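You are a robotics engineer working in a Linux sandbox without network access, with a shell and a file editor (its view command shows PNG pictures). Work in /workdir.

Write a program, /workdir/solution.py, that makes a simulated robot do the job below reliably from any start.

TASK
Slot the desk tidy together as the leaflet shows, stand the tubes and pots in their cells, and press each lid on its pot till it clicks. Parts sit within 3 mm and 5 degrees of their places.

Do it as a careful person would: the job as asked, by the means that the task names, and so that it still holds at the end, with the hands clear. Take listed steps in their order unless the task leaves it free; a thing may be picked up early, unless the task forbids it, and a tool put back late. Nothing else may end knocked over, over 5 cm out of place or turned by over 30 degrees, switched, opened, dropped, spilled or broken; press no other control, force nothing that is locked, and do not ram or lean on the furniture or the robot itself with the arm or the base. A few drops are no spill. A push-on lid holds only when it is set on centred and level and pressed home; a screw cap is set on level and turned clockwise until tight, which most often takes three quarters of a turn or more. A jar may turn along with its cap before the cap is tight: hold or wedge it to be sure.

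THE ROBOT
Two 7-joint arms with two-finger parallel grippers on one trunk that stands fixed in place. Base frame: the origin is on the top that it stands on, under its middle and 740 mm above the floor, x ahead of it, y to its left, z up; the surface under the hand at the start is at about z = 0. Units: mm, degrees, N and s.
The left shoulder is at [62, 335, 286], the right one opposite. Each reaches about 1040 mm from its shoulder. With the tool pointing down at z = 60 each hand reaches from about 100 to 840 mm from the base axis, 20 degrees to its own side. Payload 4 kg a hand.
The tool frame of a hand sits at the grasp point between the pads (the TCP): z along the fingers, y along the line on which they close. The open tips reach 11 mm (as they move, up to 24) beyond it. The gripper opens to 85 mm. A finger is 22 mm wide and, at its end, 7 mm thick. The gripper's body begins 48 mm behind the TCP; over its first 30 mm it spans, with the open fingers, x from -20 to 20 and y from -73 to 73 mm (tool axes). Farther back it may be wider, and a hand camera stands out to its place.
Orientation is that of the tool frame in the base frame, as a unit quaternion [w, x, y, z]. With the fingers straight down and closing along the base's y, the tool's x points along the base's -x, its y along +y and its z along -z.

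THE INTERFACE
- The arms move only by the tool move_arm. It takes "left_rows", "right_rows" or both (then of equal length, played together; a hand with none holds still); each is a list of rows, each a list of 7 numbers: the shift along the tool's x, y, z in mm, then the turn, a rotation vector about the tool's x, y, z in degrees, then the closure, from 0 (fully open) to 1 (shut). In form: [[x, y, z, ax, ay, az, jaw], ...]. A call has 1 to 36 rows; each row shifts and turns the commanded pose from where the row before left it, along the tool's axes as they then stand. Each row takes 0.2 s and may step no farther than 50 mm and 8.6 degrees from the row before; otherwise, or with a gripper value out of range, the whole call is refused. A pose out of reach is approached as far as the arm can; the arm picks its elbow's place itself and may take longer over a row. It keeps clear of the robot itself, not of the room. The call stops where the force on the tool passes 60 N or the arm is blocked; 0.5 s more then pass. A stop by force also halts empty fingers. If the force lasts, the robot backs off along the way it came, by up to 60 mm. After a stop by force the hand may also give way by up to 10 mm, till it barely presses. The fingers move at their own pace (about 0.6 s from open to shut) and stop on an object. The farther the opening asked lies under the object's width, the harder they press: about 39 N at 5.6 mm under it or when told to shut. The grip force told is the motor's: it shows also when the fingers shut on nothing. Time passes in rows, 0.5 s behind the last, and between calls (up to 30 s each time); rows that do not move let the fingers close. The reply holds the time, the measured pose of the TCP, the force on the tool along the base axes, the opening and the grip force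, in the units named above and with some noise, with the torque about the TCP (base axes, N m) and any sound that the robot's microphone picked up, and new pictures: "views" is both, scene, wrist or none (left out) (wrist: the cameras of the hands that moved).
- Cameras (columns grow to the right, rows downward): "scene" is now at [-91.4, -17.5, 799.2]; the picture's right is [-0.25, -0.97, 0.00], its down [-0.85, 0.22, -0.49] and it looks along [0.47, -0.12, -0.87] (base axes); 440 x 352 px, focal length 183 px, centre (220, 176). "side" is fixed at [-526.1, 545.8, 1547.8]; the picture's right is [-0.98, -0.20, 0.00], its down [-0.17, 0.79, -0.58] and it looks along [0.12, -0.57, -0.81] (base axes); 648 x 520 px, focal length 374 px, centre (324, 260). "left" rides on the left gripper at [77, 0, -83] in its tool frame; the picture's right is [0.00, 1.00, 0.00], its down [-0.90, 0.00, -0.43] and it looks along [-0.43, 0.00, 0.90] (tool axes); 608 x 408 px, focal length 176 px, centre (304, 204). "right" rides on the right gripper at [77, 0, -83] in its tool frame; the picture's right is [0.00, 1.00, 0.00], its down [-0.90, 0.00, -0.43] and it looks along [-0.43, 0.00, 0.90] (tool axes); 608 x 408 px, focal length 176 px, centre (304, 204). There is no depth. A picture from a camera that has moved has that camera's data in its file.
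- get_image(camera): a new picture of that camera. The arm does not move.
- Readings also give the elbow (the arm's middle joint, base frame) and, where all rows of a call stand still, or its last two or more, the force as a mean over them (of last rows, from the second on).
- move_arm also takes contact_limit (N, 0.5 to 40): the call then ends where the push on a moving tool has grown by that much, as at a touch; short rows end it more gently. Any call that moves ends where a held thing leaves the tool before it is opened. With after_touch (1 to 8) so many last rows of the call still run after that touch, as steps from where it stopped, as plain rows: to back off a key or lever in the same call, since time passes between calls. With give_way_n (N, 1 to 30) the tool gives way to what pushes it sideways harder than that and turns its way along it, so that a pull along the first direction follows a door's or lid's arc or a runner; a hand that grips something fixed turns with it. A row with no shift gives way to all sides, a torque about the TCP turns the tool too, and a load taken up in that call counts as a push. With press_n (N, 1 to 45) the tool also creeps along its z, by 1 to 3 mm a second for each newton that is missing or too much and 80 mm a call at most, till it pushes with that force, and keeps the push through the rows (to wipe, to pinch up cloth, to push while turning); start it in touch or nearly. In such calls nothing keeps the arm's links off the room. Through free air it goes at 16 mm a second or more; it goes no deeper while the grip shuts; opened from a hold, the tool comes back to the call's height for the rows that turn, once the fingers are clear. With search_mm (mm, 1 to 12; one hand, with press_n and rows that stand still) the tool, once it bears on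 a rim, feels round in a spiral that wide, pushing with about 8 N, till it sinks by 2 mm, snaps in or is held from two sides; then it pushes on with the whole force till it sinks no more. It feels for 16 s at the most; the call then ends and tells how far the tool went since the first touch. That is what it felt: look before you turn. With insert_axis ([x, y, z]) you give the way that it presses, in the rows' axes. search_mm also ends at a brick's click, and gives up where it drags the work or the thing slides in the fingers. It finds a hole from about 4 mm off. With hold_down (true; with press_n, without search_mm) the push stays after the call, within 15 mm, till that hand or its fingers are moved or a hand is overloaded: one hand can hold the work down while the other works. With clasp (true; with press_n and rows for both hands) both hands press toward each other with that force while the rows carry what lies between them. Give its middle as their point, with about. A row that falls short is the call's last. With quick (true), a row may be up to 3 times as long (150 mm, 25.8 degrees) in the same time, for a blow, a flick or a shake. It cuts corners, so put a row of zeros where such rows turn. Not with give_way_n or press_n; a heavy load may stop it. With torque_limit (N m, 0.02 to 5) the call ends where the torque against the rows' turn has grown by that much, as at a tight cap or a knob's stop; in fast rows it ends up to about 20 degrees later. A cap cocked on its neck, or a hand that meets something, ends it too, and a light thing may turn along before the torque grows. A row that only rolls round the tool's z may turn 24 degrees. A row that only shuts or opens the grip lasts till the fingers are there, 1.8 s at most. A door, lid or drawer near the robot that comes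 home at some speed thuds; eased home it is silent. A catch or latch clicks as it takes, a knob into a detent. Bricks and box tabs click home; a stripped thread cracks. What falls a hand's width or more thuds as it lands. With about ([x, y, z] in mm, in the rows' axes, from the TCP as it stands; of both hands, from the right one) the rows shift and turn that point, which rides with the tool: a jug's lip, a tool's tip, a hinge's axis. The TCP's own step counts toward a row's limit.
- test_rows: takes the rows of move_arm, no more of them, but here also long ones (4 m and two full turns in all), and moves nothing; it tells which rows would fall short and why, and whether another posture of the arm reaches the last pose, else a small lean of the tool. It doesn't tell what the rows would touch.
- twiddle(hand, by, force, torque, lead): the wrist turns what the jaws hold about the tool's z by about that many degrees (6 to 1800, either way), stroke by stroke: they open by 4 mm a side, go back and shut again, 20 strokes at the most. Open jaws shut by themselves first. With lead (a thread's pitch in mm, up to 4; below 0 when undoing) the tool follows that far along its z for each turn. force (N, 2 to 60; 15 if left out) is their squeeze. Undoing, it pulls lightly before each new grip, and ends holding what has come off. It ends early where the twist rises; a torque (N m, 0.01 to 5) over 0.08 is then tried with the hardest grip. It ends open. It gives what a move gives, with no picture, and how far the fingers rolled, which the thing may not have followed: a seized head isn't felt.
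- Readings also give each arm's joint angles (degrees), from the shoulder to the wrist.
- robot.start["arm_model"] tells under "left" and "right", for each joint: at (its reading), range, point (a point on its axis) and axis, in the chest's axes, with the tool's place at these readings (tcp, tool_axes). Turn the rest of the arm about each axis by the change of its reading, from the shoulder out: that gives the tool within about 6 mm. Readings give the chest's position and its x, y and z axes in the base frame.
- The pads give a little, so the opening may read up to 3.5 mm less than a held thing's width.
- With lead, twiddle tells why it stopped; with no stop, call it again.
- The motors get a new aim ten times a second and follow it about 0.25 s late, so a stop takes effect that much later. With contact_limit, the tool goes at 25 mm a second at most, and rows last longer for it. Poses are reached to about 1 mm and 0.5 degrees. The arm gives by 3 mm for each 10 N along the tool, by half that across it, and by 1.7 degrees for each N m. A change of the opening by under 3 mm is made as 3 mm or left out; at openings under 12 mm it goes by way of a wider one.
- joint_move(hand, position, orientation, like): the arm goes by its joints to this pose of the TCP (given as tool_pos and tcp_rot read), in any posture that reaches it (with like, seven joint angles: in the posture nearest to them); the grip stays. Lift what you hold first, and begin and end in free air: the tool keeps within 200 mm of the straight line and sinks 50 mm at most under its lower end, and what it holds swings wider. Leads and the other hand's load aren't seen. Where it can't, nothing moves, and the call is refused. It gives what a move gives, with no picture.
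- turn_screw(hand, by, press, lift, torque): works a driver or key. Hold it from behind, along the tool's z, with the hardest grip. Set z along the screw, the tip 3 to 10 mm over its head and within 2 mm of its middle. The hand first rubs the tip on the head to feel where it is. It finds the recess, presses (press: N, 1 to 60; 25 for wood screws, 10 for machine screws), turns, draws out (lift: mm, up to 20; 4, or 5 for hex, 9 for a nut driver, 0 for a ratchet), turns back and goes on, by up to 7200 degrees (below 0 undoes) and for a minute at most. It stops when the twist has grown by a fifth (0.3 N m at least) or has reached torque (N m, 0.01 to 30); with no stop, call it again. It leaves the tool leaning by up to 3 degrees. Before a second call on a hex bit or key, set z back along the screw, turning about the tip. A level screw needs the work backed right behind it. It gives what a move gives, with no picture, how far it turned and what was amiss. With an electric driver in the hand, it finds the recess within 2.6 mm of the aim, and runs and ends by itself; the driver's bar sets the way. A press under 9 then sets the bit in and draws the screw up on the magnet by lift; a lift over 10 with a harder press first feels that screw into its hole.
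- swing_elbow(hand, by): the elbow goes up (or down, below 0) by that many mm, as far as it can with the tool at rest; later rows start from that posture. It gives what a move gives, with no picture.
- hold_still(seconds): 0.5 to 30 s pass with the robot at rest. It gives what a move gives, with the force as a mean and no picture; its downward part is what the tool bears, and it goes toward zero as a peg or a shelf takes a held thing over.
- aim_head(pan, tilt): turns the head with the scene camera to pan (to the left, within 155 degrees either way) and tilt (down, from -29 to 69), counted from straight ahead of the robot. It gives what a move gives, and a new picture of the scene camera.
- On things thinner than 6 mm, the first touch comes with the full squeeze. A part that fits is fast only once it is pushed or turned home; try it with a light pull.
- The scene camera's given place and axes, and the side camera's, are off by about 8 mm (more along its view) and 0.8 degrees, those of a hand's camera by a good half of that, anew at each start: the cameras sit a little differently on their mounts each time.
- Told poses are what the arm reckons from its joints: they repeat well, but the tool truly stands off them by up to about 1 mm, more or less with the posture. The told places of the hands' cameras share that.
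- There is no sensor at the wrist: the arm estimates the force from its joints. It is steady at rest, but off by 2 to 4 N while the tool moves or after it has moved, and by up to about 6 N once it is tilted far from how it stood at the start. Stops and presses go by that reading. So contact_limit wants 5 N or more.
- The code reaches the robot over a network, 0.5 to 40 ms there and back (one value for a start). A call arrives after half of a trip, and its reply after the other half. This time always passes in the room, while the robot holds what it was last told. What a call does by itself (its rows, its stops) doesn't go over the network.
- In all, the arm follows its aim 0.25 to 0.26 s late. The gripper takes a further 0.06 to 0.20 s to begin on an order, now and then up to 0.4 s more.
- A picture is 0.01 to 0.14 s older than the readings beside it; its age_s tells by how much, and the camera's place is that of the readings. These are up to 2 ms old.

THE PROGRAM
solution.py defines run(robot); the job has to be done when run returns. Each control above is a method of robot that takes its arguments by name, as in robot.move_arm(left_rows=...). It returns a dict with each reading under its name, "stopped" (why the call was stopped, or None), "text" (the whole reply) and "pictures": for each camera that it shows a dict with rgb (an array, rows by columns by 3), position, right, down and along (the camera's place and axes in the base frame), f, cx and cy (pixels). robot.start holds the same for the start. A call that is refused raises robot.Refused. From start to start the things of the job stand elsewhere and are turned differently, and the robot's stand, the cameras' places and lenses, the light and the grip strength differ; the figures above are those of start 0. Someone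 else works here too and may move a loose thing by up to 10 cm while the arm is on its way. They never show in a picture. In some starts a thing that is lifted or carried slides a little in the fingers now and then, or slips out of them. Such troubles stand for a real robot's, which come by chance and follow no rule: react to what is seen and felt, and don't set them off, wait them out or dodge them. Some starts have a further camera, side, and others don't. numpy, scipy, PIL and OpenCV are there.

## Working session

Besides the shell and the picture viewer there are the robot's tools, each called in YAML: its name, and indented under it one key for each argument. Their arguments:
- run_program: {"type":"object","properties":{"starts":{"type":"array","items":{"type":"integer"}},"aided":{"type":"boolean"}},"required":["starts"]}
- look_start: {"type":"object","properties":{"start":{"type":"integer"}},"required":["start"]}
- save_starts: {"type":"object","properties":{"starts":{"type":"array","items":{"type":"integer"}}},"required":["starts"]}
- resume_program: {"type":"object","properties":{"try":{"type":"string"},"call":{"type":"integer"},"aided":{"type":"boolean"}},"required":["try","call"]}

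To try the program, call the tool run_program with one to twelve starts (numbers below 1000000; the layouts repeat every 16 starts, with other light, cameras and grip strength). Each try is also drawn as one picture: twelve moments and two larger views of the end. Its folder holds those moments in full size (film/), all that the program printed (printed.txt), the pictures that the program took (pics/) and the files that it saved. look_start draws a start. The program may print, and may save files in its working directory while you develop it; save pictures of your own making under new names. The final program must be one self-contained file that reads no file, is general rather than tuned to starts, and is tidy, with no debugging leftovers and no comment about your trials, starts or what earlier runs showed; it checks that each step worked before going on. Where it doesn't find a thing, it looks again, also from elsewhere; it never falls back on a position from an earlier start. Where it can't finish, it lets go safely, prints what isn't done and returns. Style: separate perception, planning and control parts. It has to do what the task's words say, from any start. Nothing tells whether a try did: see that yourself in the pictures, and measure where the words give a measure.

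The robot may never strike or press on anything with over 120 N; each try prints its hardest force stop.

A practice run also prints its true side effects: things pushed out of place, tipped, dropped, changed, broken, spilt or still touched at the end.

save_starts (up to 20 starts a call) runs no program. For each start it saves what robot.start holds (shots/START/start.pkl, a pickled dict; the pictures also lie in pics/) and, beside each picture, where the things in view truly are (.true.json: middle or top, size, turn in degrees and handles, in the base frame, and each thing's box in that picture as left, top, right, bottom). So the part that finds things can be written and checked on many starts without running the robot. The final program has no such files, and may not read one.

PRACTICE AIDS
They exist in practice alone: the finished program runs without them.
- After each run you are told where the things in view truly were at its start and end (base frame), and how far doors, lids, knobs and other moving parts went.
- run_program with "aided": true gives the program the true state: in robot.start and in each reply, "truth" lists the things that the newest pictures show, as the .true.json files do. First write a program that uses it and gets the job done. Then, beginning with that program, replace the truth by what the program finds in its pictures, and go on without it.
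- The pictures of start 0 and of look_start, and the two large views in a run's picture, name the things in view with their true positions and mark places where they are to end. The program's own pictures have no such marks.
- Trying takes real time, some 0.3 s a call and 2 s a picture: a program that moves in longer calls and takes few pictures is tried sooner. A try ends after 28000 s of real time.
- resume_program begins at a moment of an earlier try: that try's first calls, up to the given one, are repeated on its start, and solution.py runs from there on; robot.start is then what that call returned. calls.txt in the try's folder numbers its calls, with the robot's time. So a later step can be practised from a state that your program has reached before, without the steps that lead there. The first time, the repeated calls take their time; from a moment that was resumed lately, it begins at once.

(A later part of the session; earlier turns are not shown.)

```bash
cd /workdir; for s in 58; do echo == $s; dev/lg.sh 017_start$s | grep -v -E 'found|anyway' | cut -c1-190 | head -130; done
```

```text
== 58
41 v7 calibrated [-0.8 -0.3 6.1] [-0.4 0.2 0.2] s0.96 n2441 fl0 [332.5 15.6 1.1] berr[0.6 0.5] -0.6
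43 v7 swing [67 21 1 97 11 68 -126] -> [-20 1 12 96 0 83 42] [-0.1 0.1 0.1] 9.1 None
86 v15 calibrated [2.7 -0.8 -9.2] [0.4 -0.2 -0.1] s0.99 n2515 fl0 [332.6 14.9 0.1] berr[-0.1 0.4] -0.5
86 v15 rack [354.7 212.8 0] -89.9 s0.68 n1300 fl177
86 v15 rack [469.7 0.1 0] -0.0 s0.70 n1996 fl708
86 v15 PART sloping panel 1 left 10 [0 0 60.3] 0 0.0 0.0
99 v16 confirm s0.85 n142 fl47 own s0.76 n13 fl13 err[-0.9 -0.4 0.5] tilt0
108 v17 confirm s0.84 n243 fl89 own s0.82 n28 fl28 err[-0.6 0 0.5] tilt0
110 v17 grip [355.5 263.1 66] F[0.2 -0.7 -1.3] op3.9 
112 v18 EVENT drop sloping panel 1 8 [329.4 98.8 202.5]
112 v18 DROPPED [329.4 98.8 202.5] F[0.2 -0.4 -1.3] op12.0 
140 v23 searched sloping panel 1 0.79 [323.2 137.3 17.5] 91 err[0 0.9 -0.1] tilt90
140 v23 PINCH sloping panel 1 ('right', 13, ([274.4, 113 , 36.1]), 0, np.float64(46.0), ([0 , 0 , 60.3]))
149 v23 swing [56 5 6 118 0 57 -52] -> [2 -2 31 98 0 83 39] [-0.4 0.3 -0.1] 5.3 None
165 v23 pinching [274 113.8 35.8] F[0.5 -2.3 -0.8] op57.3 off [-0.4 0.8 -0.3]
166 v23 pinched [274.3 113.9 37.5] F[0.7 -1.5 1] op45.6 off [-0.1 0.9 1.4]
176 v24 held out s0.78 n39 fl0 err[-1.2 -0.8 -1.4] tilt43 42.6 guess held err[-1.2 2 -3.2] tilt43 [35 22 26 106 -64 64 17]
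182 v25 offered err[-2.3 -1.9 -1.4] tilt43 43.1 [7 6 2 110 -47 66 13]
187 v25 grip [395.5 39.8 291.7] F[0.6 -1.6 -1.2] op4.5 
203 v27 track s0.96 n343 fl0 moved [-0.3 -0.4] berr[0.2 0.8] -0.7 held err[-0.1 -2.3 -0.9] tilt4
205 v28 track s1.00 n317 fl0 moved [-0.3 0.2] berr[0.5 0.6] -0.4 held err[0.3 -1.8 -1.6] tilt4
213 v29 seated [-0.3 2.1 1] 0.3 [330.7 99.3 68.3] F[1 0.3 -0.9] op3.9 held err[0.3 -2.1 -0.5] tilt0
223 v30 track s0.95 n301 fl1 moved [-0.5 0.2] berr[0.7 0.6] 0.2 
223 v30 inspect sloping panel 1 s0.82 n14 fl14 [1 0] TRUE[-0.1 -0.6 0.5] tilt0
223 v30 PART sloping panel 2 left 9 [0 0 60.3] 0 0.0 0.0
228 v31 confirm s0.88 n132 fl31 own s0.76 n13 fl13 err[-1.3 -0.2 0.5] tilt0
237 v32 confirm s0.82 n221 fl54 own s0.76 n26 fl26 err[-0.9 0 0.5] tilt0
239 v32 grip [355.4 228.7 66.9] F[0.8 1.2 -1.4] op3.9 
240 v33 EVENT drop sloping panel 2 2 [356 228.4 202.6]
240 v33 DROPPED [356 228.4 202.6] F[1.3 0.7 -1] op12.0 
269 v38 searched sloping panel 2 0.69 [353.7 230.3 14] 35 err[0 0.4 -1.1] tilt33
269 v38 PART sloping panel 2 left 24 [0 0 66.3] 0 0.0 0.0
287 v40 missed [354.3 185.4 78.3] F[1.3 1.6 -0.6] op15.9 False
311 v45 searched sloping panel 2 0.70 [354.2 230.5 14.2] 32 err[0 0.1 -1.4] tilt29
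311 v45 PART sloping panel 2 left 33 [0 28 73.3] 0 0.0 0.0
325 v47 missed [381.4 187.7 83.4] F[1.4 0.7 0] op15.6 False
349 v52 searched sloping panel 2 0.64 [351 251.3 17.5] 90 err[-0.3 0.2 -0.1] tilt90
349 v52 PINCH sloping panel 2 ('right', 19, ([307.6, 218.1, 36.7]), 0, np.float64(45.9), ([0 , 0 , 60.3]))
372 v52 pinching [308.2 212.8 59.7] F[-0.9 -8.3 5.3] op62.1 TOUCH off [0.6 -5.3 23]
400 v57 searched sloping panel 2 0.61 [350.6 254.1 18.7] 90 err[1 0.1 0.8] tilt90
400 v57 PINCH sloping panel 2 ('right', 37, ([307.6, 220.5, 38.1]), 0, np.float64(45.9), ([0 , 0 , 60.3]))
412 v57 pinching [307.3 220.4 37.4] F[1.1 -2.1 0] op57.3 off [-0.3 -0.1 -0.7]
418 v57 pinched [308 217.6 38.1] F[0.7 -6.9 3.1] op49.5 off [0.4 -2.9 0]
430 v58 held out s0.83 n54 fl0 err[-0.6 -2.3 -1.1] tilt45 46.3 guess held err[2.4 0.2 0.9] tilt45 [33 21 22 105 -62 62 14]
436 v59 offered err[-0.8 -2.5 -1.1] tilt45 46.9 [-1 8 -3 110 -50 69 22]
439 v59 ! TOUCH ['heard: thud, thud'] [398.2 60.9 303.3] [2 12 -5 114 -54 61 24]
439 v59 missed [398.2 60.9 303.3] F[4.1 0.5 -2.7] op23.7 TOUCH
443 v59 swing [-2 9 -3 110 -50 70 22] -> [-17 -1 12 98 0 83 40] [0.2 0.1 -0.1] 3.3 None
455 v59 ! fell short [] [313.5 205.2 197.9] [63 45 -5 59 5 78 113]
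459 v59 DROPPED [307.5 219 58.6] F[1.6 -1.2 0.2] op37.2 
484 v64 searched sloping panel 2 0.50 [439.4 353.1 128.1] 132 err[117.2 -159.9 72.9] tilt0
524 v69 searched sloping panel 2 0.12 [410.7 403.1 30.5] 72 err[67.6 233.8 14.6] tilt0
566 v74 searched sloping panel 2 0.49 [365.4 66.2 34.7] 89 err[-0.5 -0.9 0.4] tilt89
593 v79 searched sloping panel 2 0.64 [365.8 66.3 34.1] 89 err[0.2 -0.8 0.3] tilt89
593 v79 PINCH sloping panel 2 ('right', 25, ([344.8, 7.9, 32.9]), 15, np.float64(70.8), ([0 , -12 , 57.3]))
622 v79 pinching [344.9 8.4 33.1] F[1.1 -0.9 -0.1] op82.5 off [0.1 0.5 0.2]
623 v79 pinched [345 8.4 34.2] F[0.7 -1.1 2.5] op70.5 off [0.2 0.5 1.3]
633 v80 held out s0.90 n52 fl0 err[-0.2 0.9 -0.7] tilt45 46.5 guess held err[0.2 -0.8 0.6] tilt45 [31 20 15 102 -56 58 22]
639 v81 offered err[-0.1 0.7 -0.6] tilt45 46.1 [1 7 -1 112 -51 69 21]
646 v81 grip [386.5 42 291.8] F[2.1 0.5 -2.5] op3.9 
659 v83 track s0.86 n263 fl13 moved [0.3 0] berr[0.4 0.6] 0.3 held err[-0.5 0.4 -1.3] tilt4
662 v84 track s0.85 n228 fl0 moved [-0.5 -0] berr[0.9 0.6] 0.4 SLIP[0 0.8 1.3 5 0 -0] held err[0.2 -0.7 0] tilt8
666 v84 retry [320.2 43.1 75.8] F[-0.6 -2.3 1.2] op3.9 TOUCH
670 v85 track s0.78 n244 fl9 moved [-1.3 0] berr[0.7 -0.4] -0.4 SLIP[0 -0.3 1.6 -0.7 0 0] held err[0.2 0.7 3.1] tilt12
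672 v86 track s0.87 n233 fl6 moved [-0.5 -0.3] berr[0.1 0] -0.2 SLIP[0 0.6 -4.3 7.8 0 -0] held err[-0.4 1.5 8.9] tilt18
679 v87 seated [0.5 -2.7 10.5] 7.6 [326.2 44 76.8] F[0.4 -0.8 -2] op3.9 SLIP[0 -1.7 -0.6 0.5 0 -0] held err[-0.6 2.2 4.5] tilt14
679 v87 retry [326.2 44 76.8] F[0.4 -0.8 -2] op3.9 
682 v88 track s0.80 n239 fl8 moved [-0.2 -0.6] berr[-0.1 0.3] -0.2 SLIP[0 7 -2.5 0 0 0] held err[-0.2 -5.9 7] tilt17
685 v89 track s0.89 n241 fl11 moved [0 0.4] berr[-0.1 -0.1] -0.3 SLIP[0 7.3 -2.4 0.5 0 -0] held err[-0.3 -6.1 6.4] tilt18
690 v89 retry [313 42.7 79.6] F[0.5 0.7 -0.2] op3.9 TOUCH
694 v90 track s0.83 n261 fl10 moved [0.8 0.5] berr[0.1 -0.2] 0.5 SLIP[0 2.3 -1.9 0.5 0 -0] held err[0.3 -1.3 5.8] tilt17
696 v91 track s0.85 n247 fl11 moved [0.3 -0] berr[-0.1 -0.2] 0.6 SLIP[0 3.4 -1.7 -1 0 0] held err[-0.7 -3.1 5.2] tilt16
701 v91 retry [315.8 44.9 77] F[0.8 0.7 0.8] op3.9 TOUCH
705 v92 track s0.83 n261 fl11 moved [-2 -0.8] berr[0.2 0.7] 0.0 SLIP[0 -2.9 -3.2 -1 0 0] held err[-0.3 3.4 7.6] tilt15
707 v93 track s0.86 n228 fl3 moved [-0.2 0.3] berr[0.3 0.4] 0.1 SLIP[0 -4.8 -5.3 -2.5 0 0] held err[-0.4 5.7 9.4] tilt15
712 v93 retry [323.6 43.2 85.9] F[0.2 1.2 0.2] op3.9 TOUCH
716 v94 track s0.85 n282 fl8 moved [0.1 0.3] berr[0 0.4] -0.1 SLIP[0 -3.1 -2.5 6 0 -0] held err[0.4 3.9 6] tilt16
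718 v95 track s0.78 n225 fl0 moved [-0.4 -0.3] berr[0.4 0.7] -0.0 held err[0.2 0.5 4.4] tilt7
724 v95 retry [320.1 48.4 80.3] F[0.3 -0.5 -0.4] op3.9 TOUCH
729 v95 set down [341.1 230.3 83.3] F[1.2 -0.4 -0.1] op3.9 TOUCH [342.8 229.8 63.7]
760 v100 searched sloping panel 2 0.22 [359.9 204.3 62.7] 148 err[30.1 -8.4 -3.2] tilt90
793 v105 searched sloping panel 2 0.65 [434.1 32.3 40.3] 93 err[-0.4 -0.1 0.5] tilt93
824 v110 searched sloping panel 2 0.80 [433.8 32.5 40.4] 93 err[-0.4 -0.3 0.2] tilt93
824 v110 PINCH sloping panel 2 ('left', 24, ([372.1, 28.8, 36.4]), 18, np.float64(70.8), ([0 , -12 , 57.3]))
842 v110 pinching [371.8 29 35.5] F[1.6 2.1 0.8] op82.5 off [-0.3 0.2 -0.9]
844 v110 pinched [371.7 29 35.8] F[1.5 2 0.4] op69.9 off [-0.4 0.2 -0.6]
854 v111 held out s0.84 n37 fl0 err[0.4 -0.5 0.3] tilt45 44.2 guess held err[-0.2 -0.2 0.2] tilt45 [6 22 -15 103 -51 51 20]
860 v112 offered err[0.4 -0.8 0] tilt45 45.1 [4 5 0 111 -49 67 16]
866 v112 grip [388.4 -40.5 291.1] F[1.6 -0.5 -1.8] op3.9 
878 v114 track s0.77 n224 fl15 moved [-0.3 0.5] berr[0.3 -0.1] -0.1 held err[0.8 -0.1 -0.5] tilt4
880 v115 track s0.84 n218 fl6 moved [0.3 -0.4] berr[0 0.3] -0.2 held err[0.2 -0.4 -0.5] tilt4
887 v116 seated [-0.3 1.8 0.3] 0.3 [321 46.3 65.1] F[0.9 -0.4 0.1] op3.9 held err[0.6 -1 0.1] tilt0
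894 v117 track s0.79 n254 fl27 moved [0.2 -0.9] berr[0.1 1.8] -0.0 
894 v117 inspect sloping panel 2 s0.82 n14 fl14 [0 -0] TRUE[0 0 0.5] tilt0
894 v117 PART sloping panel 3 right 6 [0 0 60.3] 0 0.0 0.0
899 v118 confirm s0.62 n93 fl0 own s0.12 n2 fl2 err[0.2 6.5 -24.5] tilt90
924 v123 searched sloping panel 3 0.59 [359 232.5 18.6] 89 err[1.1 0.7 1] tilt90
924 v123 PINCH sloping panel 3 ('right', 22, ([309.7, 209 , 37.7]), 0, np.float64(46.0), ([0 , 0 , 60.3]))
939 v123 pinching [310 209.6 37.6] F[0.9 -1.2 -0.6] op56.7 off [0.3 0.6 -0.1]
941 v123 pinched [309.9 209.2 38.8] F[1.2 0.4 1.6] op45.9 off [0.2 0.2 1.1]
950 v124 held out s0.64 n30 fl0 err[3 3.9 0.8] tilt46 45.4 guess held err[0.4 -0.1 -0.6] tilt46 [31 21 19 105 -60 61 14]
956 v125 offered err[3.3 4.4 0.9] tilt46 46.6 [1 9 -2 108 -49 70 21]
961 v125 grip [405.3 41.7 291.4] F[1.8 4.6 -1.9] op4.5 
971 v126 EVENT drop sloping panel 3 1 [396.9 34.9 283.2]
971 v126 DROPPED [396.9 34.9 283.2] F[0.2 -0.3 -3.5] op12.0 
998 v131 searched sloping panel 3 0.82 [380.5 -7.9 29] 89 err[0.4 -0.8 0.4] tilt90
1032 v136 searched sloping panel 3 0.82 [380.3 -7.9 28.9] 90 err[0.7 -1 0.4] tilt90
1032 v136 PINCH sloping panel 3 ('left', 80, ([410.4, -48.6, 57.1]), 11, np.float64(46.0), ([0 , 0 , 60.3]))
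1048 v136 pinching [410.8 -48.3 56.9] F[-0.2 0.7 -0.7] op57.3 off [0.4 0.3 -0.2]
1050 v136 pinched [410.5 -48.2 56.8] F[-0.2 1 -0.7] op45.9 off [0.1 0.4 -0.3]
1052 v136 ! ow 4 (left hand): the held thing left the tool; the commanded pose is now the measured one [] [410.4 -48.8 238.1] [61 25 16 89 -2 57 -26]
1052 v136 DROPPED [410.4 -48.8 238.1] F[0.3 0.6 -0.7] op37.5 ow 4 (left hand): the held thing left the tool; the commanded pose is now the measured one
1072 v141 searched sloping panel 3 0.79 [406 -15.6 32.4] 89 err[0 -0.8 0.1] tilt90
1072 v141 PINCH sloping panel 3 ('left', 27, ([433.8, -56.4, 62.8]), 14, np.float64(46.0), ([0 , 0 , 60.3]))
1086 v141 pinching [433.6 -56.7 61.8] F[-0.8 -0.3 0.1] op57.3 off [-0.2 -0.3 -1]
1088 v141 pinched [434 -56.2 63.5] F[0.1 -0.3 2.2] op45.6 off [0.2 0.2 0.7]
1093 v142 held out s0.79 n19 fl0 err[-0.3 1.2 0.2] tilt46 45.1 guess held err[0.1 0.1 1] tilt46 [9 21 -10 102 -48 53 3]
1099 v143 offered err[-1.8 2.4 -0.1] tilt46 44.3 [2 9 -1 108 -49 70 22]
1107 v143 grip [402.8 -42.5 293.9] F[3.3 -2.1 -1.5] op4.5 
1122 v144 ! None ['heard: thud'] [332.8 -10.7 202.7] [23 28 -36 96 14 64 119]
1122 v144 DROPPED [332.8 -10.7 202.7] F[0.3 -1.6 0.3] op0.0 
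1149 v149 searched sloping panel 3 0.20 [231.3 135.3 82.8] 153 err[-105.1 -33.3 -36.6] tilt0
1174 v154 searched sloping panel 3 0.38 [331.8 -8.1 25.2] 97 err[3.6 0.5 2.2] tilt90
1174 v154 PINCH sloping panel 3 ('right', 17, ([283.4, -32.1, 40.3]), 2, np.float64(46.1), ([0 , 0 , 60.3]))
1189 v154 pinching [283.5 -32.2 40.4] F[2.1 -0.6 1.6] op57.3 off [0.1 -0.1 0.1]
1191 v154 pinched [284 -31.6 42.4] F[2.3 -0.9 6] op36.9 off [0.6 0.5 2.1]
1219 v159 searched sloping panel 3 0.26 [151.6 85.8 132.1] 161 err[138.7 -8.2 105.6] tilt0
1236 v162 swing [73 44 0 56 0 80 87] -> [73 44 0 56 0 80 87] [218.6 91.7 1] 0.0 None
1243 v164 searched sloping panel 3 0.30 [-13.9 -14.3 121.5] 145 err[-27 -321.4 133.5] tilt90
1243 v164 PINCH sloping panel 3 None
```

```bash
cd /workdir; for s in 59; do echo == $s; dev/lg.sh 017_start$s | grep -v -E 'found|anyway|confirm' | cut -c1-170 | sed -n '6,75p'; done
```

```text
== 59
91 v15 PART sloping panel 1 left 9 [0 0 60.3] 0 0.0 0.0
113 v17 grip [354.5 211.6 66.5] F[-0.5 1.9 0.7] op4.0 
114 v18 EVENT drop sloping panel 1 2 [354.8 211.7 202.4]
114 v18 DROPPED [354.8 211.7 202.4] F[-0.9 1.6 0.9] op12.0 
140 v23 searched sloping panel 1 0.44 [354.5 212.1 3.9] 1 err[-1.6 -0.4 2.6] tilt0
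140 v23 PART sloping panel 1 left 8 [0 0 60.3] 0 0.0 0.0
155 v25 grip [354.5 211.9 64] F[-1.2 0.1 2.5] op4.0 
160 v27 track s0.98 n344 fl0 moved [0.2 0.5] berr[-1.2 -0] 0.5 held err[-0.1 0 2.4] tilt4
163 v28 track s0.99 n319 fl0 moved [-0.9 -0.6] berr[-0.3 0.6] 0.6 held err[-0.2 0 2.4] tilt4
169 v29 seated [0.4 2.5 -1.1] 0.1 [307.6 28.5 65.2] F[-0.2 2.2 8.1] op4.0 held err[-0.6 -0.4 2.4] tilt0
177 v30 track s0.94 n334 fl14 moved [0.8 0.5] berr[-1.9 0.5] 0.1 
177 v30 inspect sloping panel 1 s0.82 n14 fl14 [0 0] TRUE[0.9 0.3 0.5] tilt0
177 v30 PART sloping panel 2 left 8 [0 0 60.3] 0 0.0 0.0
184 v32 grip [355.5 177.8 65.6] F[-0.3 1.5 2.3] op4.0 
186 v33 EVENT drop sloping panel 2 2 [355.5 177.7 201.9]
186 v33 DROPPED [355.5 177.7 201.9] F[0.6 0.9 0.9] op12.0 
197 v35 swing [0 -6 2 128 1 58 -19] -> [50 -2 -16 124 0 57 -146] [0.2 -0.2 -0.3] 7.1 None
212 v38 searched sloping panel 2 0.77 [356.9 176.4 16.7] 90 err[1.6 -0.5 1.1] tilt90
212 v38 PINCH sloping panel 2 ('left', 24, ([306.6, 197.5, 35.3]), 0, np.float64(45.9), ([0 , 0 , 60.3]))
228 v38 pinching [306.9 197.5 36.1] F[-1.2 1.3 5.6] op57.6 off [0.3 0 0.8]
231 v38 pinched [306.4 199.6 38.4] F[-0.5 3.9 10.3] op46.0 off [-0.2 2.1 3.1]
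240 v39 held out s0.74 n32 fl0 err[-2.9 9.2 2.4] tilt44 35.2 guess held err[2 2.2 2.8] tilt44 [5 22 -14 104 -51 52 8]
245 v40 offered err[-3.1 9.4 2.4] tilt44 35.4 [13 7 1 101 -38 68 9]
253 v40 grip [407.8 -38.2 295.6] F[2 -4.5 2] op6.0 
269 v42 track s0.95 n291 fl16 moved [-1.2 0.3] berr[-0.7 0.2] -0.4 held err[-0.1 9.8 2.2] tilt5
272 v43 track s0.88 n228 fl11 moved [0.3 -0.1] berr[-1 0.2] -0.4 held err[-0.1 10 2.3] tilt5
274 v43 retry [310 -26.2 78.5] F[-1.3 0.4 4.1] op4.0 TOUCH
277 v44 track s0.94 n285 fl14 moved [0 -0.4] berr[-0.6 0.5] -0.2 held err[-0.1 9.7 1.9] tilt5
280 v45 track s0.98 n242 fl11 moved [0.2 -0.1] berr[-0.8 0.4] -0.4 held err[-0.4 9.9 2.7] tilt5
282 v45 retry [309.9 -26 78.9] F[-1.3 0.8 2.9] op4.0 TOUCH
285 v46 track s0.99 n298 fl14 moved [0.1 -0.5] berr[-0.8 0.8] -0.2 held err[-0.4 9.5 1.7] tilt5
288 v47 track s0.98 n238 fl9 moved [0 0.3] berr[-0.8 0.6] -0.4 held err[0.4 9.7 2.3] tilt5
293 v47 retry [309.2 -28.3 79.1] F[-1.7 0.2 2] op4.0 TOUCH
296 v48 track s0.96 n291 fl13 moved [-0.2 0.6] berr[-0.5 0.3] -0.4 held err[0.2 9.9 2] tilt5
298 v49 track s0.85 n219 fl11 moved [0.4 -0.1] berr[-0.9 0.3] -0.4 held err[0.2 9.7 2.6] tilt5
304 v49 retry [309.1 -25 77.8] F[-0.6 0.6 1.4] op4.0 TOUCH
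307 v50 track s0.97 n290 fl14 moved [0.2 0.1] berr[-0.7 0.1] -0.4 SLIP[0 -0.2 0.3 0.2 0 -0] held err[0 9.6 2] tilt4
310 v51 track s0.93 n227 fl11 moved [0.3 -0.1] berr[-1 0.1] -0.4 SLIP[0 -0.8 1 -0.5 0 0] held err[0 10.1 1.5] tilt5
312 v51 retry [310.2 -29 77] F[-0.7 0.9 3.7] op4.0 TOUCH
315 v52 track s0.98 n314 fl15 moved [-0.2 -0.3] berr[-0.5 0.3] -0.4 SLIP[0 -0.2 0.3 0.2 0 -0] held err[0.2 9.9 2] tilt4
318 v53 track s0.98 n252 fl11 moved [0.4 -0.2] berr[-0.9 0.4] -0.3 held err[0 9.6 2.5] tilt4
323 v54 seated [-3 7.5 7.4] 0.5 [316.4 -23.2 72.2] F[-1.7 1.4 4.1] op4.0 SLIP[0 -0.5 1 1.7 0 -0] held err[-0.6 10 1.8] tilt0
323 v54 retry [316.4 -23.2 72.2] F[-1.7 1.4 4.1] op4.0 
330 v54 set down [356.5 177.8 71.3] F[0.1 0.3 2.2] op4.0 TOUCH [356 177.6 64.6]
362 v59 searched sloping panel 2 0.60 [367.5 180 11.4] 5 err[-0.2 0.5 0.2] tilt5
362 v59 PART sloping panel 2 right 5 [0 0 60.3] 0 0.0 0.0
379 v61 grip [362.4 177.8 70.9] F[-0.5 -0.8 2] op4.0 
384 v63 track s0.99 n307 fl15 moved [-0.1 -0.2] berr[-0.5 0.5] -0.4 held err[0.6 0.4 -0.3] tilt4
386 v64 track s0.99 n255 fl10 moved [0.2 0.2] berr[-0.7 0.3] -0.4 held err[0.5 0.3 -0.2] tilt4
394 v65 seated [-0.2 1.9 0.7] 0.3 [310.4 -26.4 66.7] F[-0.3 0.8 2.6] op4.0 held err[-0.3 0.3 0.5] tilt0
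401 v66 track s0.97 n307 fl31 moved [0.7 1] berr[-1.1 0.5] -0.2 
401 v66 inspect sloping panel 2 s1.00 n17 fl17 [-0.1 0] TRUE[0 0.5 0.5] tilt0
401 v66 PART sloping panel 3 right 5 [0 0 60.3] 0 0.0 0.0
412 v68 grip [356 145.3 66.2] F[0.5 -0.3 2.4] op4.0 
414 v69 EVENT drop sloping panel 3 3 [348.4 107.1 204]
414 v69 DROPPED [348.4 107.1 204] F[0.5 1 0.9] op12.0 
448 v74 searched sloping panel 3 0.52 [355.6 144.3 6.7] 0 err[-0.7 0.4 -0.2] tilt0
448 v74 PART sloping panel 3 right 5 [0 0 60.3] 0 0.0 0.0
463 v76 grip [355.9 144.2 67.1] F[0.1 0.5 1.4] op4.0 
468 v78 track s0.95 n253 fl31 moved [-0.3 0.2] berr[-0.8 0.2] -0.4 SLIP[0 -0.3 1.5 4 0 -0] held err[-0.6 -0.9 -16.8] tilt4
471 v79 track s0.95 n193 fl25 moved [0 -0.5] berr[-0.8 0.6] -0.3 SLIP[0 -4.6 -10 4 0 -0] held err[-0.3 5.3 -5.7] tilt4
476 v79 retry [322.3 -82.8 85.8] F[1.4 -0.3 2.8] op4.0 TOUCH
480 v80 track s0.97 n233 fl16 moved [0.5 3] berr[-0.1 0.1] 0.0 SLIP[0 6.6 -2.8 2.3 0 -0] held err[-0.3 -5.6 -11.7] tilt3
482 v81 track s0.97 n185 fl24 moved [0 0.3] berr[-0.1 -0.2] 0.2 SLIP[0 -3.2 -15 3 0 -0] held err[0.1 4.6 0.5] tilt3
489 v82 seated [0 -0.1 8] 2.1 [326.5 -82.1 82.3] F[0.8 0.2 3] op4.0 SLIP[0 -6.6 -8 0.8 0 -0] held err[-0.4 7.2 -6.5] tilt0
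489 v82 retry [326.5 -82.1 82.3] F[0.8 0.2 3] op4.0 
493 v83 track s0.66 n180 fl32 moved [0.6 0.4] berr[0 7.7] 0.2 SLIP[0 3.8 -12.5 3 0 -0] held err[0 -3 -1.6] tilt1
496 v84 track s0.68 n139 fl23 moved [0.1 0.1] berr[-0.2 7.6] 0.3 SLIP[0 3.7 -12.3 2.5 0 -0] held err[-0.3 -2.4 -2.8] tilt4
502 v85 seated [0.9 -0.5 21.4] 1.3 [320.3 -84.5 86.2] F[0 1.9 1.2] op4.0 SLIP[0 -1 1.7 1.3 0 -0] held err[-0.5 0.4 -16.1] tilt4
502 v85 retry [320.3 -84.5 86.2] F[0 1.9 1.2] op4.0 
```

```bash
cd /workdir; cat > dev/a.py <<'E'
from dv import *
ims=[]
for run,ns in (((17,56),(23,21,58,56)),((17,57),(23,21))):
    V=views(run)
    for n in ns: ims.append(pic(V[n],1,text=f'{run} {n}'))
save(ims,2) if 0 else None
import inspect; print(inspect.getsource(save))
cv2.imwrite('/workdir/pics/m.png',np.vstack([np.hstack(ims[i:i+2]) for i in range(0,6,2)])[...,::-1])
E
python3 dev/a.py
```

```text
def save(f,ims,cols=1):
    if not isinstance(ims,list): ims=[ims]
    ims=[i if i.ndim==3 else np.dstack([i]*3) for i in ims]
    H=max(i.shape[0] for i in ims);W=max(i.shape[1] for i in ims)
    ims=[np.pad(i,((0,H-i.shape[0]),(0,W-i.shape[1]),(0,0))) for i in ims]
    while len(ims)%cols: ims.append(np.zeros_like(ims[0]))
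    cv2.imwrite(f,np.vstack([np.hstack(ims[i:i+cols]) for i in range(0,len(ims),cols)])[...,::-1])
```

View /workdir/pics/m.png

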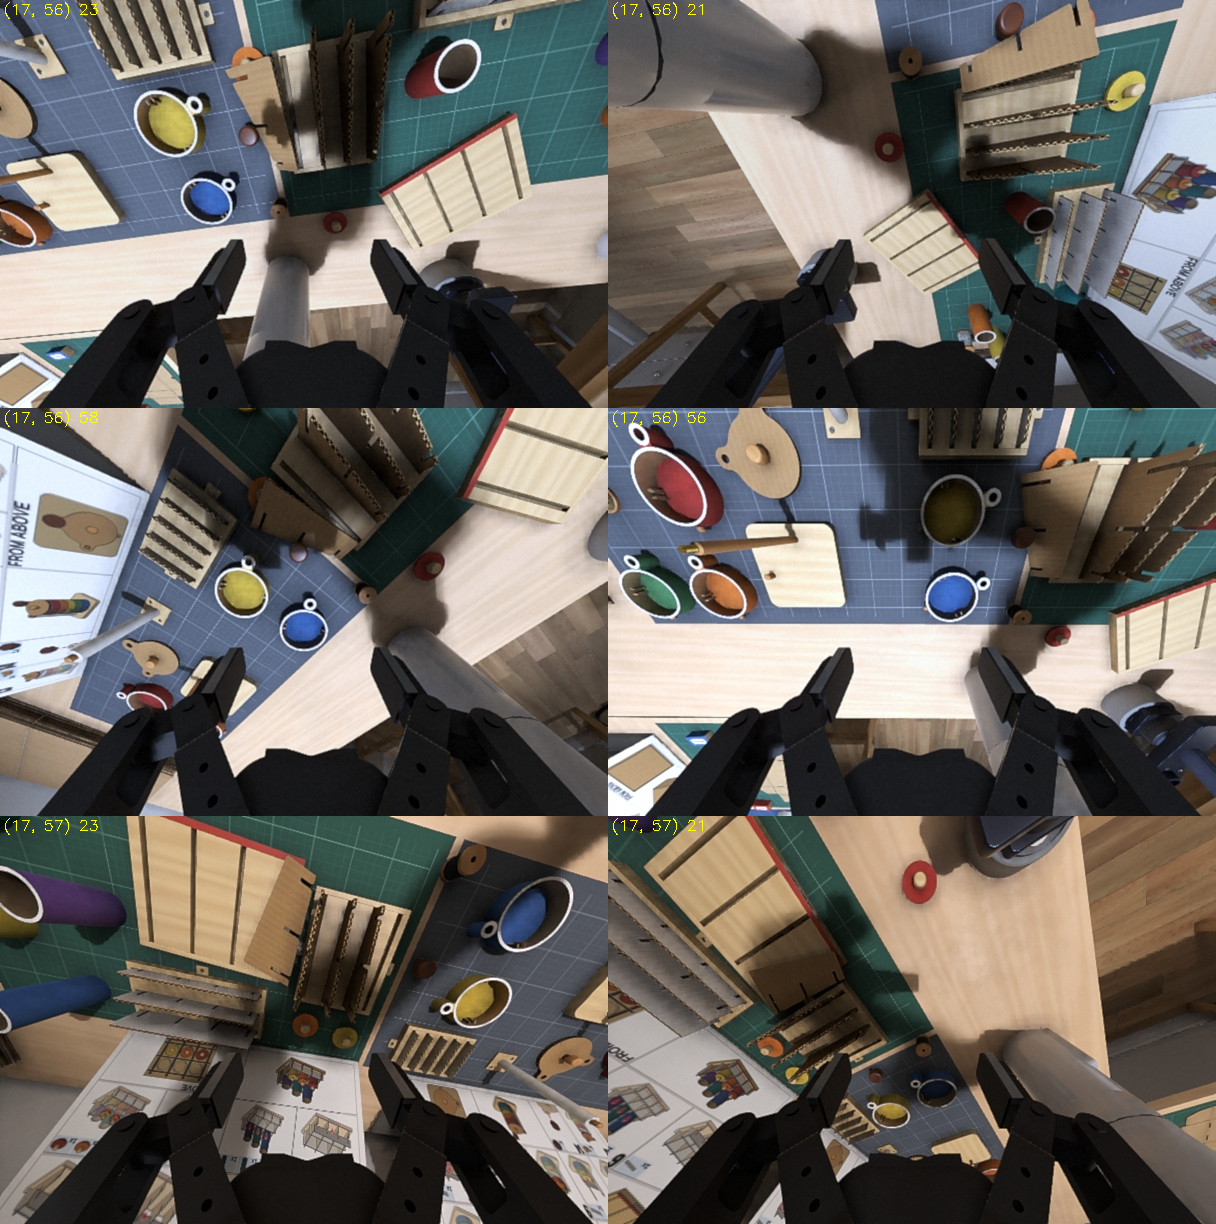

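```bash
cd /workdir; grep -l -r "left the tool" runs/*/log.txt runs/*/printed.txt runs/*/calls.txt 2>/dev/null; for r in 013_start39 014_start43 016_start52; do echo == $r; ls runs/$r | tr '\n' ' '; [ -f runs/$r/log.txt ] && dev/lg.sh $r | grep -B4 -A3 -E "left the tool|DROP" | cut -c1-220; tail -5 runs/$r/calls.txt | cut -c1-250; done; ls runs | wc -l; grep -c SLIP runs/*/log.txt | grep -v ':0'
```

```text
runs/014_start43/log.txt
runs/017_start58/log.txt
runs/012_start20/printed.txt
== 013_start39
calls.txt film film.png log.txt pics printed.txt solution.py views.pkl 258 353.3 s swing_elbow
259 354.2 s move_arm
260 355.0 s swing_elbow
261 355.8 s move_arm
262 356.6 s swing_elbow
== 014_start43
calls.txt film film.png log.txt pics printed.txt solution.py views.pkl 200 v36 PART sloping panel 4 left 8 [0 0 60.3] 0 0.0 0.0
202 v37 confirm s0.97 n169 fl15 own s0.88 n15 fl15 err[0.5 0.9 0.5] tilt0
207 v38 confirm s0.80 n247 fl32 own s0.94 n32 fl32 err[0.8 0.9 0.5] tilt0
209 v38 grip [353.9 111.7 66.2] F[-0.7 -0.9 -1.9] op4.0 
212 v39 ! ow 4 (left hand): the held thing left the tool; the commanded pose is now the measured one [] [354.4 112 202.1] [42 15 7 110 -2 55 -34]
212 v39 DROPPED [354.4 112 202.1] F[-0.1 0.2 -1.8] op0.0 ow 4 (left hand): the held thing left the tool; the commanded pose is now the measured one
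221 v42 lies {'name': 'sloping panel', 'centre': [356.0, 145.0, 18.0], 'size': [4.0, 136.0, 73.0], 'yaw': 126.0, 'tilt': 90, 'foot_top_z': [16.0, 20.0]} [{'name': 'sloping panel', 'centre': [356.0, 145.0, 18.0], 'size': 
221 v42 END
137 214.3 s move_arm
138 217.1 s move_arm
139 217.8 s move_arm
140 220.6 s move_arm
141 221.3 s move_arm
== 016_start52
calls.txt film film.png pics printed.txt solution.py 178 313.5 s move_arm
179 316.4 s move_arm
180 317.1 s move_arm
181 320.0 s move_arm
182 320.7 s move_arm
52
runs/013_start34/log.txt:6
runs/013_start35/log.txt:7
runs/013_start39/log.txt:2
runs/014_start43/log.txt:5
runs/015_start50/log.txt:7
runs/017_start58/log.txt:11
runs/017_start59/log.txt:41
```

```bash
cd /workdir; for r in 013_start34 013_start35 013_start39 014_start43 015_start50; do echo == $r;  dev/lg.sh $r | awk '/PART/{p=$0; sub(/.*PART /,"",p); split(p,a," (left|right)"); part=a[1]} /SLIP|DROP|lost/ {print "[" part "] " $0}' | sed 's/s0.*SLIP/SLIP/' | cut -c1-150 | head -9; done; dev/lg.sh 013_start39 | tail -8 | cut -c1-200; grep -B3 -A3 "left the tool" runs/012_start20/printed.txt | cut -c1-250; cat runs/016_start52/printed.txt
```

```text
== 013_start34
[purple tube] 380 v73 seated [-0.2 -6.8 -4.5] 3.1 [327 -22.9 104.8] F[0.7 -2.4 5] op43.2 SLIP[4.7 0 -2.7 0 -3.1 0] held err[-4.8 0 3.1] tilt0
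[blue tube] 430 v85 track SLIP[4 -0.4 -2.3 -0.3 -2 0] held err[-3.6 0.5 2.7] tilt0
[yellow pot] 475 v94 seated [-0.6 2.9 -3.5] 2.0 [332 -82.4 87.2] F[-1.1 0.7 1.5] op43.2 SLIP[2.3 -0.1 -1.3 0 -2.3 -0] held err[-3.1 -0.1 1.9] tilt0
[orange pot] 509 v101 seated [1.7 2.4 -1.3] 1.4 [277.6 -84.6 87.5] F[1.4 -0.6 4.5] op43.2 SLIP[-0.8 0.9 0.9 1.4 0.4 -0] held err[1 -0.8 -0.4] tilt0
[red pot] 537 v108 seated [-2.6 -3.8 -4.6] 2.6 [221.2 -91.3 87.1] F[-0.3 -1.6 0.4] op43.2 SLIP[3.1 0 -2.2 0 -2.4 -0] held err[-2.6 0.2 3] tilt0
[orange pot lid] 589 v120 track SLIP[-1.7 -1.1 0 0 0 -0] held err[0.2 1.5 0] tilt1
== 013_start35
[purple tube] 380 v72 seated [0.5 5 -1] 2.3 [175.8 -79.9 104.4] F[-0.2 -0.9 -0.6] op42.9 SLIP[3.4 -0.1 -1.2 0.1 -2.3 -0] held err[-1.1 -0.7 1.7] tilt0
[teal tube] 413 v79 seated [-4.7 0.8 -1] 2.1 [232.7 -79.7 117.5] F[-0.7 -1.9 -0.5] op43.2 SLIP[3.3 0 -1.3 0 -2.1 -0] held err[-2.1 0 1.7] tilt0
[blue tube] 444 v86 seated [-6.9 -0.7 -1.4] 2.6 [289.1 -79.2 128.8] F[-0.8 -1 0.4] op43.2 SLIP[4.6 0.1 -1.9 0 -2.9 0] held err[-3.3 0.1 2.2] tilt0
[yellow pot] 476 v93 seated [0.3 4.3 -1.8] 3.1 [175.9 -22.9 85.6] F[-0.5 -1.2 5.1] op42.9 SLIP[3.7 0 -0.2 0 -3.1 0] held err[-0.8 -0.8 2.6] tilt0
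[orange pot] 508 v100 seated [-0.1 -0.6 2] 0.0 [231.9 -23.3 87.6] F[2.1 -0.6 -2.9] op42.2 SLIP[0.2 0.1 1.8 0 0 -0] held err[1.6 -1.1 -0.3] tilt0
[red pot] 539 v107 seated [2.8 1.5 2.2] 1.0 [286 -25.2 88.9] F[-1 -1.1 -1.1] op43.2 SLIP[3.5 0 1.3 0 -1.1 -0] held err[1.1 -0.6 1.5] tilt0
[red pot lid] 626 v125 track SLIP[-2.1 -1.6 0 0 0 -0] held err[2.3 1.8 -0.1] tilt1
== 013_start39
[purple tube] 319 v69 track SLIP[-2 0.1 1.2 0 1.1 -0] held err[2.3 0.3 -1] tilt0
[purple tube] 328 v70 seated [0.1 -7.5 -0.9] 3.0 [360.1 -42.4 104.5] F[0.1 -0.4 1.3] op42.6 SLIP[3.6 0.1 -1.2 -0.2 -2 -0] held err[-3.1 -0.6 2.4] tilt
== 014_start43
[sloping panel 1] 119 v19 track SLIP[0 1.1 -14 0.5 0 -0] held err[0.4 -1.3 -0.5] tilt4
[sloping panel 1] 121 v20 track SLIP[0 0.8 -14.2 0.3 0 0] held err[0.4 -0.9 -0.7] tilt4
[sloping panel 1] 131 v21 seated [0.5 1.2 0.6] 0.4 [304.5 29.7 82] F[-2.6 0.4 -1.7] op4.0 SLIP[0 0.6 -14.5 0.5 0 -0] held err[0.7 -0.4 -0.3] tilt0
[sloping panel 3] 185 v34 track SLIP[0 1 -4 -1.5 0 -0] held err[0.3 0 -0.6] tilt6
[sloping panel 3] 194 v35 seated [0.4 1.4 0.6] 0.2 [312.7 -82.1 72.1] F[-3.3 -0.1 0.1] op4.0 SLIP[0 1 -4 -1.3 0 0] held err[0 -0.6 -0.2] tilt0
[sloping panel 4] 212 v39 DROPPED [354.4 112 202.1] F[-0.1 0.2 -1.8] op0.0 ow 4 (left hand): the held thing left the tool; the commanded pose is now t
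== 015_start50
[sloping panel 1] 140 v21 track SLIP[0 0.1 0 0.5 0 0] held err[0.5 0.9 0.1] tilt4
[sloping panel 1] 143 v22 track SLIP[0 0.1 0 0.5 0 0] held err[0.3 1 0.4] tilt4
[sloping panel 1] 152 v23 seated [0.4 2.5 -1.1] 0.4 [190.8 -66.6 67] F[0.9 -4 6.4] op4.0 SLIP[0 0.4 0.5 0.8 0 -0] held err[0.2 -0.1 0.1] tilt0
[sloping panel 2] 194 v30 seated [0.5 3.2 2.6] 1.7 [245.3 -60.4 71.2] F[0.7 -1.1 3.1] op4.0 SLIP[0 0 0.3 1.5 0 -0] held err[-0.3 0.2 -0.7] tilt2
[sloping panel 2] 198 v31 track SLIP[0 -0.1 0.3 1 0 -0] held err[0.9 0.5 0.3] tilt4
[sloping panel 2] 200 v32 track SLIP[0 0.4 0 2.3 0 -0] held err[0.9 -0.2 0.5] tilt4
[sloping panel 2] 207 v33 seated [0.4 1.2 -1.3] 0.3 [243.5 -58 67.3] F[1.3 -4.9 5.9] op4.0 SLIP[0 0 0.3 1.8 0 0] held err[0.4 0.5 0.2] tilt0
347 v73 grip [487.2 -310.1 102.1] F[-0.7 -0.5 1.1] op42.9 
352 v74 ! fell short ['right hand out of reach, approached as far as the arm can: row 12 (row 12: joint 1 at its end (1 is at the shoulder); short by 9.0 mm and 1.0 degrees)'] [380.1 -29.7 243.5] [175
352 v74 elbow [175 -48 92 94 48 86 -6] -> [175 -47 94 94 47 84 -5] [0 -0.4 -0.1] 0.9
354 v74 ! fell short ['right hand out of reach, approached as far as the arm can: row 2 (row 2: joint 1 at its end (1 is at the shoulder); short by 23.0 mm and 3.0 degrees)'] [380.1 -29.1 244.7] [176 
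354 v74 elbow [176 -47 94 94 47 84 -5] -> [175 -46 95 94 46 84 -4] [0 -0.2 -0.1] 0.8
356 v74 ! fell short ['right hand out of reach, approached as far as the arm can: row 1 (row 1: joint 1 at its end (1 is at the shoulder); short by 23.0 mm and 3.0 degrees)'] [380.9 -28.2 245.5] [175 
356 v74 elbow [175 -45 95 94 46 83 -4] -> [175 -45 95 94 46 83 -4] [0 0 -0.1] 0.8
356 v74 END
   result [-0.2  -0.22 38.  ] 0 [7.0, 80.0]
sloping panel 2 left 12 [ 0.    0.   60.28] 0.0 0.0
   122.2 grip [354.7 229.1  67. ] F [0.4, 0.3, 1.1] op 4.1 26.4  
   125.3 carry [354.4 227.8 202.4] F [0.7, 0.2, -1.3] op 0.0 24.8 the held thing left the tool; the commanded pose is now the  
   base [172.1  -31.97] 74.1 0.90 269 ([169.0, -32.0], 74.0) inhand (array([ -31.46,    5.35, -123.34]), -20.6, 90)
   USE TRUTH
   base [169.52 -32.3 ] 74.3 0.88 256 ([169.0, -32.0], 74.0) inhand (array([-78.5 ,  -6.18,  11.96]), 11.1, 0)
Not finished: dropped
```

```bash
cd /workdir; cat > dev/a.py <<'E'
from dv import *
ims=[]
V=views((17,59))
for n in (77,78,41,42): ims.append(pic(V[n],2,crop=(224,0,384,408),gain=1.5,text=f'{n}'))
V=views((17,58))
for n in (83,84): ims.append(pic(V[n],2,crop=(224,0,384,408),gain=1.5,text=f'{n}'))
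save('/workdir/pics/m.png',ims,6)
E
python3 dev/a.py
```

```text
(no output)
```

View /workdir/pics/m.png

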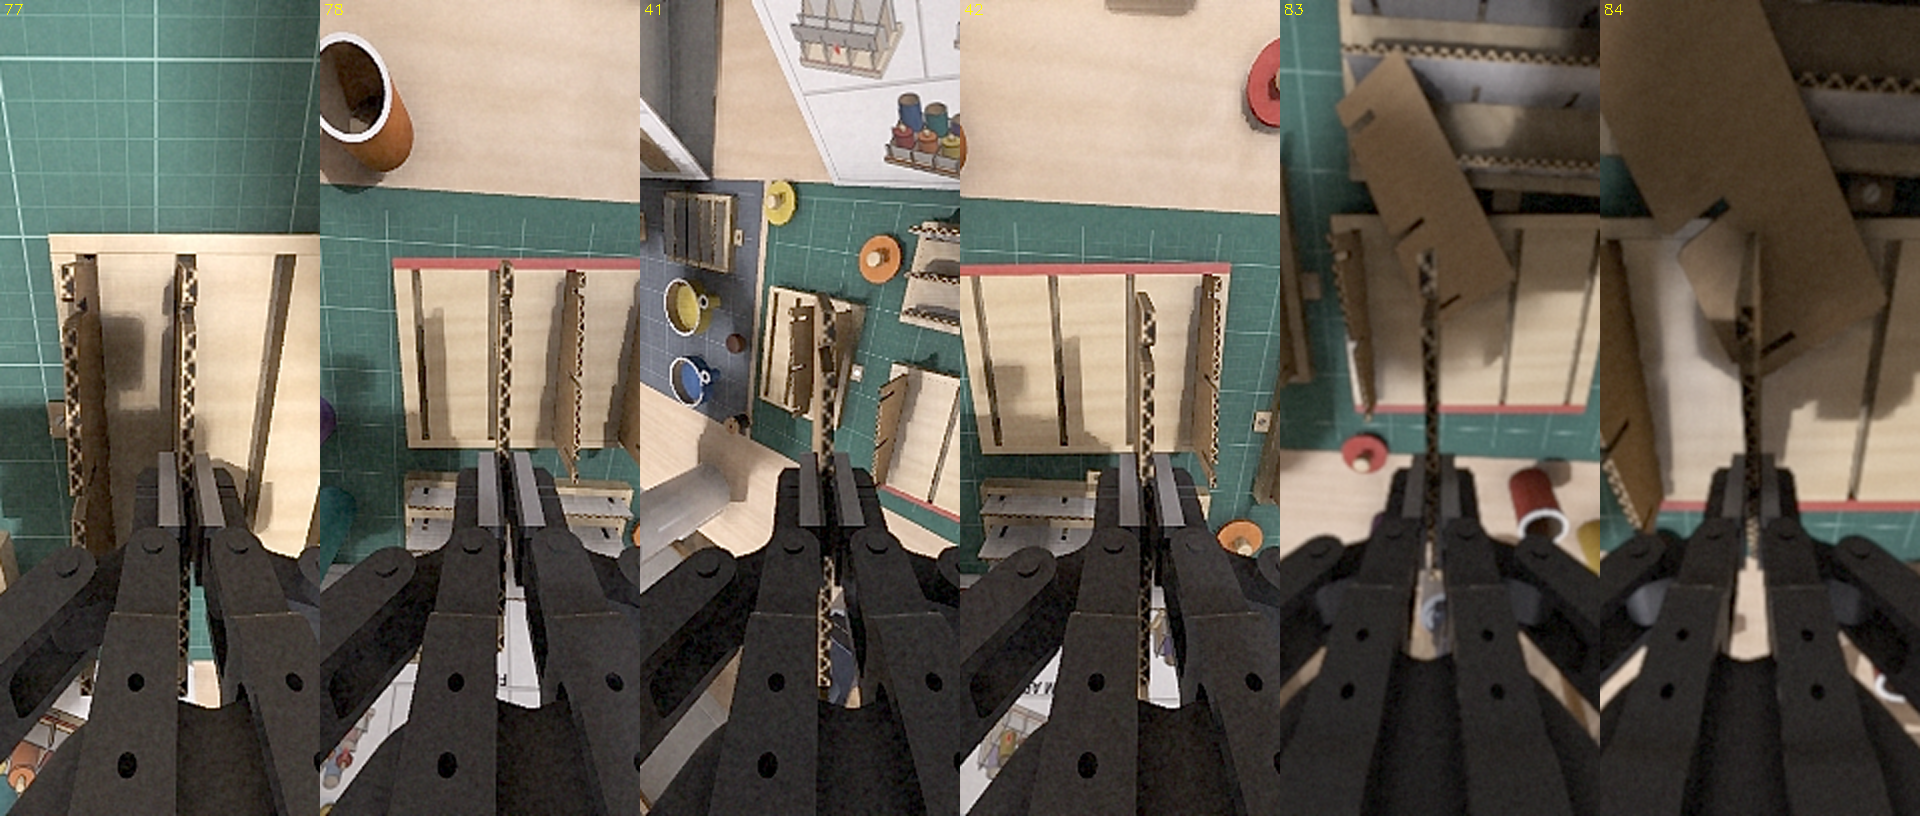

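```bash
cd /workdir; cat > dev/a.py <<'E'
from dv import *
import time
def slip2(panel, held, before, now, pen=0.004):
    along = np.arange(-panel.half_length - 45.0, panel.half_length + 45.0, 0.25)
    old, new = (flute_pattern(view, panel, held, along) for view in (before, now))
    chosen = np.flatnonzero(np.abs(along) < panel.half_length + 1.0)[::3]
    eye, pivot = held.local(now.mount.pos) @ [0, 1, 1j], held.local(np.zeros(3)) @ [0, 1, 1j] - 14j
    edge = along[chosen] + 1j * panel.top(along[chosen])
    def agreement(slips):
        moved = (edge - pivot) * np.exp(1j * np.radians(slips[:, 2:])) + pivot + slips[:, :1] + 1j * slips[:, 1:2]
        ray = moved - eye
        seen_at = eye.real + ray.real * (panel.top(eye.real) - eye.imag) / (ray.imag - panel.slope * ray.real)
        return sum(np.interp(seen_at, along, b) @ a[chosen] for a, b in zip(old, new)) / len(chosen)
    slips = np.array(list(itertools.product(np.arange(-12, 12.1, 0.75), np.arange(-32, 6.1, 1.0), np.arange(-12, 12.1, 1.0))))
    A=agreement(slips); out=[]
    fine = np.array(list(itertools.product(np.linspace(-1, 1, 9), repeat=3)))
    for k in range(3):
        s=slips[A.argmax()]; a=agreement(s+fine); out.append(((s+fine)[a.argmax()],a.max()))
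        A[np.linalg.norm(slips-s,axis=1)<6]=-1
    return out,agreement(np.zeros((1,3)))[0],(old[:,chosen]**2).sum(0).mean()
for run,ref,ns,P in (((17,59),77,range(78,86),SLOPING[2]),((14,43),18,(19,20,21),SLOPING[0]),((14,43),33,(34,35),SLOPING[2]),((17,59),26,(27,28,29),SLOPING[0]),((17,58),26,(27,28,29),SLOPING[0])):
    V=views(run); held=grasps(P)[0][1].inverse()
    def true(v):
        T=[t for t in v.truth if t['name']=='sloping panel']; t=min(T,key=lambda t:np.linalg.norm(v.tool.pos-t['centre']))
        return (v.tool@held).local(t['centre'])-[0,0,36.5]
    for n in ns:
        t=time.time(); o,z,full=slip2(P,held,V[ref],V[n])
        print(run,n,true(V[n])-true(V[ref]),f'z{z:.2f} full{full:.2f}',*[f'{s} {a:.2f}' for s,a in o],round(time.time()-t,1))
E
python3 dev/a.py
```

```text
(17, 59) 78 [ -0.91  -0.43 -15.11] z0.05 full0.93 [  2.5 -17.5  -9. ] 0.34 [-10.75 -17.75   3.25] 0.34 [ 11.25 -12.     1.5 ] 0.32 0.6
(17, 59) 79 [ -0.54   0.86 -15.09] z-0.07 full0.93 [ -4.75 -11.     5.  ] 0.44 [  4.5  -14.     5.75] 0.42 [  4.5  -17.75  -1.5 ] 0.41 0.4
(17, 59) 80 [ -0.54   1.12 -14.51] z-0.08 full0.93 [  4. -13.   5.] 0.41 [ -5.25 -18.5   -9.5 ] 0.39 [ -3.75 -14.75   3.5 ] 0.38 0.4
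(17, 59) 81 [ -0.05   0.92 -14.13] z-0.02 full0.93 [ -3.25 -15.75   3.5 ] 0.43 [-4.75 -9.   10.  ] 0.38 [ 10.  -13.5  -3.5] 0.39 0.4
(17, 59) 82 [ -0.53   0.38 -14.23] z-0.07 full0.93 [  3.75 -12.75   3.  ] 0.42 [  7.5  -20.75   6.25] 0.42 [  4.   -17.25  -3.25] 0.40 0.4
(17, 59) 83 [ -0.21   0.54 -14.06] z-0.03 full0.93 [  3.75 -13.     3.75] 0.45 [  7.  -20.    5.5] 0.42 [  3.75 -17.25  -3.25] 0.43 0.4
(17, 59) 84 [ -0.59   1.02 -14.95] z-0.09 full0.93 [  3.5 -16.5  -4. ] 0.42 [  3.5  -12.5    2.75] 0.41 [ 2.   -6.25 12.25] 0.42 0.4
(17, 59) 85 [ -0.75  -0.69 -14.16] z-0.01 full0.93 [-4.75 -9.75  6.5 ] 0.33 [-11.5  -16.25   1.  ] 0.32 [  2.75 -11.75  -0.25] 0.31 0.4
(14, 43) 19 [  0.74   0.83 -14.98] z-0.05 full0.74 [ -1.75 -11.5    6.5 ] 0.52 [ -1.25 -16.25  -1.  ] 0.33 [-3.  -6.5 13. ] 0.30 0.4
(14, 43) 20 [  0.74   0.64 -15.48] z-0.03 full0.74 [ -1.5 -12.    6.5] 0.53 [ -1.75 -15.75  -2.25] 0.32 [ -1.   -11.75  11.  ] 0.37 0.3
(14, 43) 21 [  0.46   0.47 -15.3 ] z0.01 full0.74 [ -1.5 -12.    6. ] 0.54 [ -0.75 -12.    11.  ] 0.37 [ -1.   -15.5    0.75] 0.33 0.3
(14, 43) 34 [ 0.06 -1.35 -5.03] z0.02 full0.70 [-3.25 -1.25  4.  ] 0.58 [-4.25  3.75 11.75] 0.34 [-2.   -2.25  8.  ] 0.41 0.4
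(14, 43) 35 [ 0.42 -0.87 -4.66] z0.05 full0.70 [-3.  -1.5  4. ] 0.56 [-3.25 -4.75 -3.5 ] 0.35 [-4.   3.5 12. ] 0.34 0.3
(17, 59) 27 [ 0.36 -0.39 -0.25] z0.68 full0.87 [-0.25  0.25 -0.5 ] 0.69 [0.   3.25 7.25] 0.43 [-0.75 -2.   -6.  ] 0.36 0.3
(17, 59) 28 [ 0.43 -0.43 -0.16] z0.71 full0.87 [0. 0. 0.] 0.71 [ 2. -2.  4.] 0.47 [-0.25 -2.5  -5.25] 0.40 0.3
(17, 59) 29 [ 0.8   0.05 -0.2 ] z0.66 full0.87 [0. 0. 0.] 0.66 [ 2.75 -3.    2.25] 0.43 [11.75 -6.25  0.25] 0.38 0.3
(17, 58) 27 [-0.01  0.2   0.3 ] z0.58 full0.87 [-0.25  0.5  -0.25] 0.58 [ 6.75  3.   -1.25] 0.49 [9.5 0.  2. ] 0.41 0.3
(17, 58) 28 [ 0.42  0.68 -0.36] z0.56 full0.87 [-0.75  1.   -2.  ] 0.59 [ 7.    2.75 -0.75] 0.46 [-0.25 -4.   -6.5 ] 0.44 0.3
(17, 58) 29 [0.38 0.36 0.68] z0.61 full0.87 [-0.25  0.25 -1.25] 0.65 [-2.75  3.25 -3.5 ] 0.51 [ -1.5   -3.25 -10.25] 0.45 0.3
```

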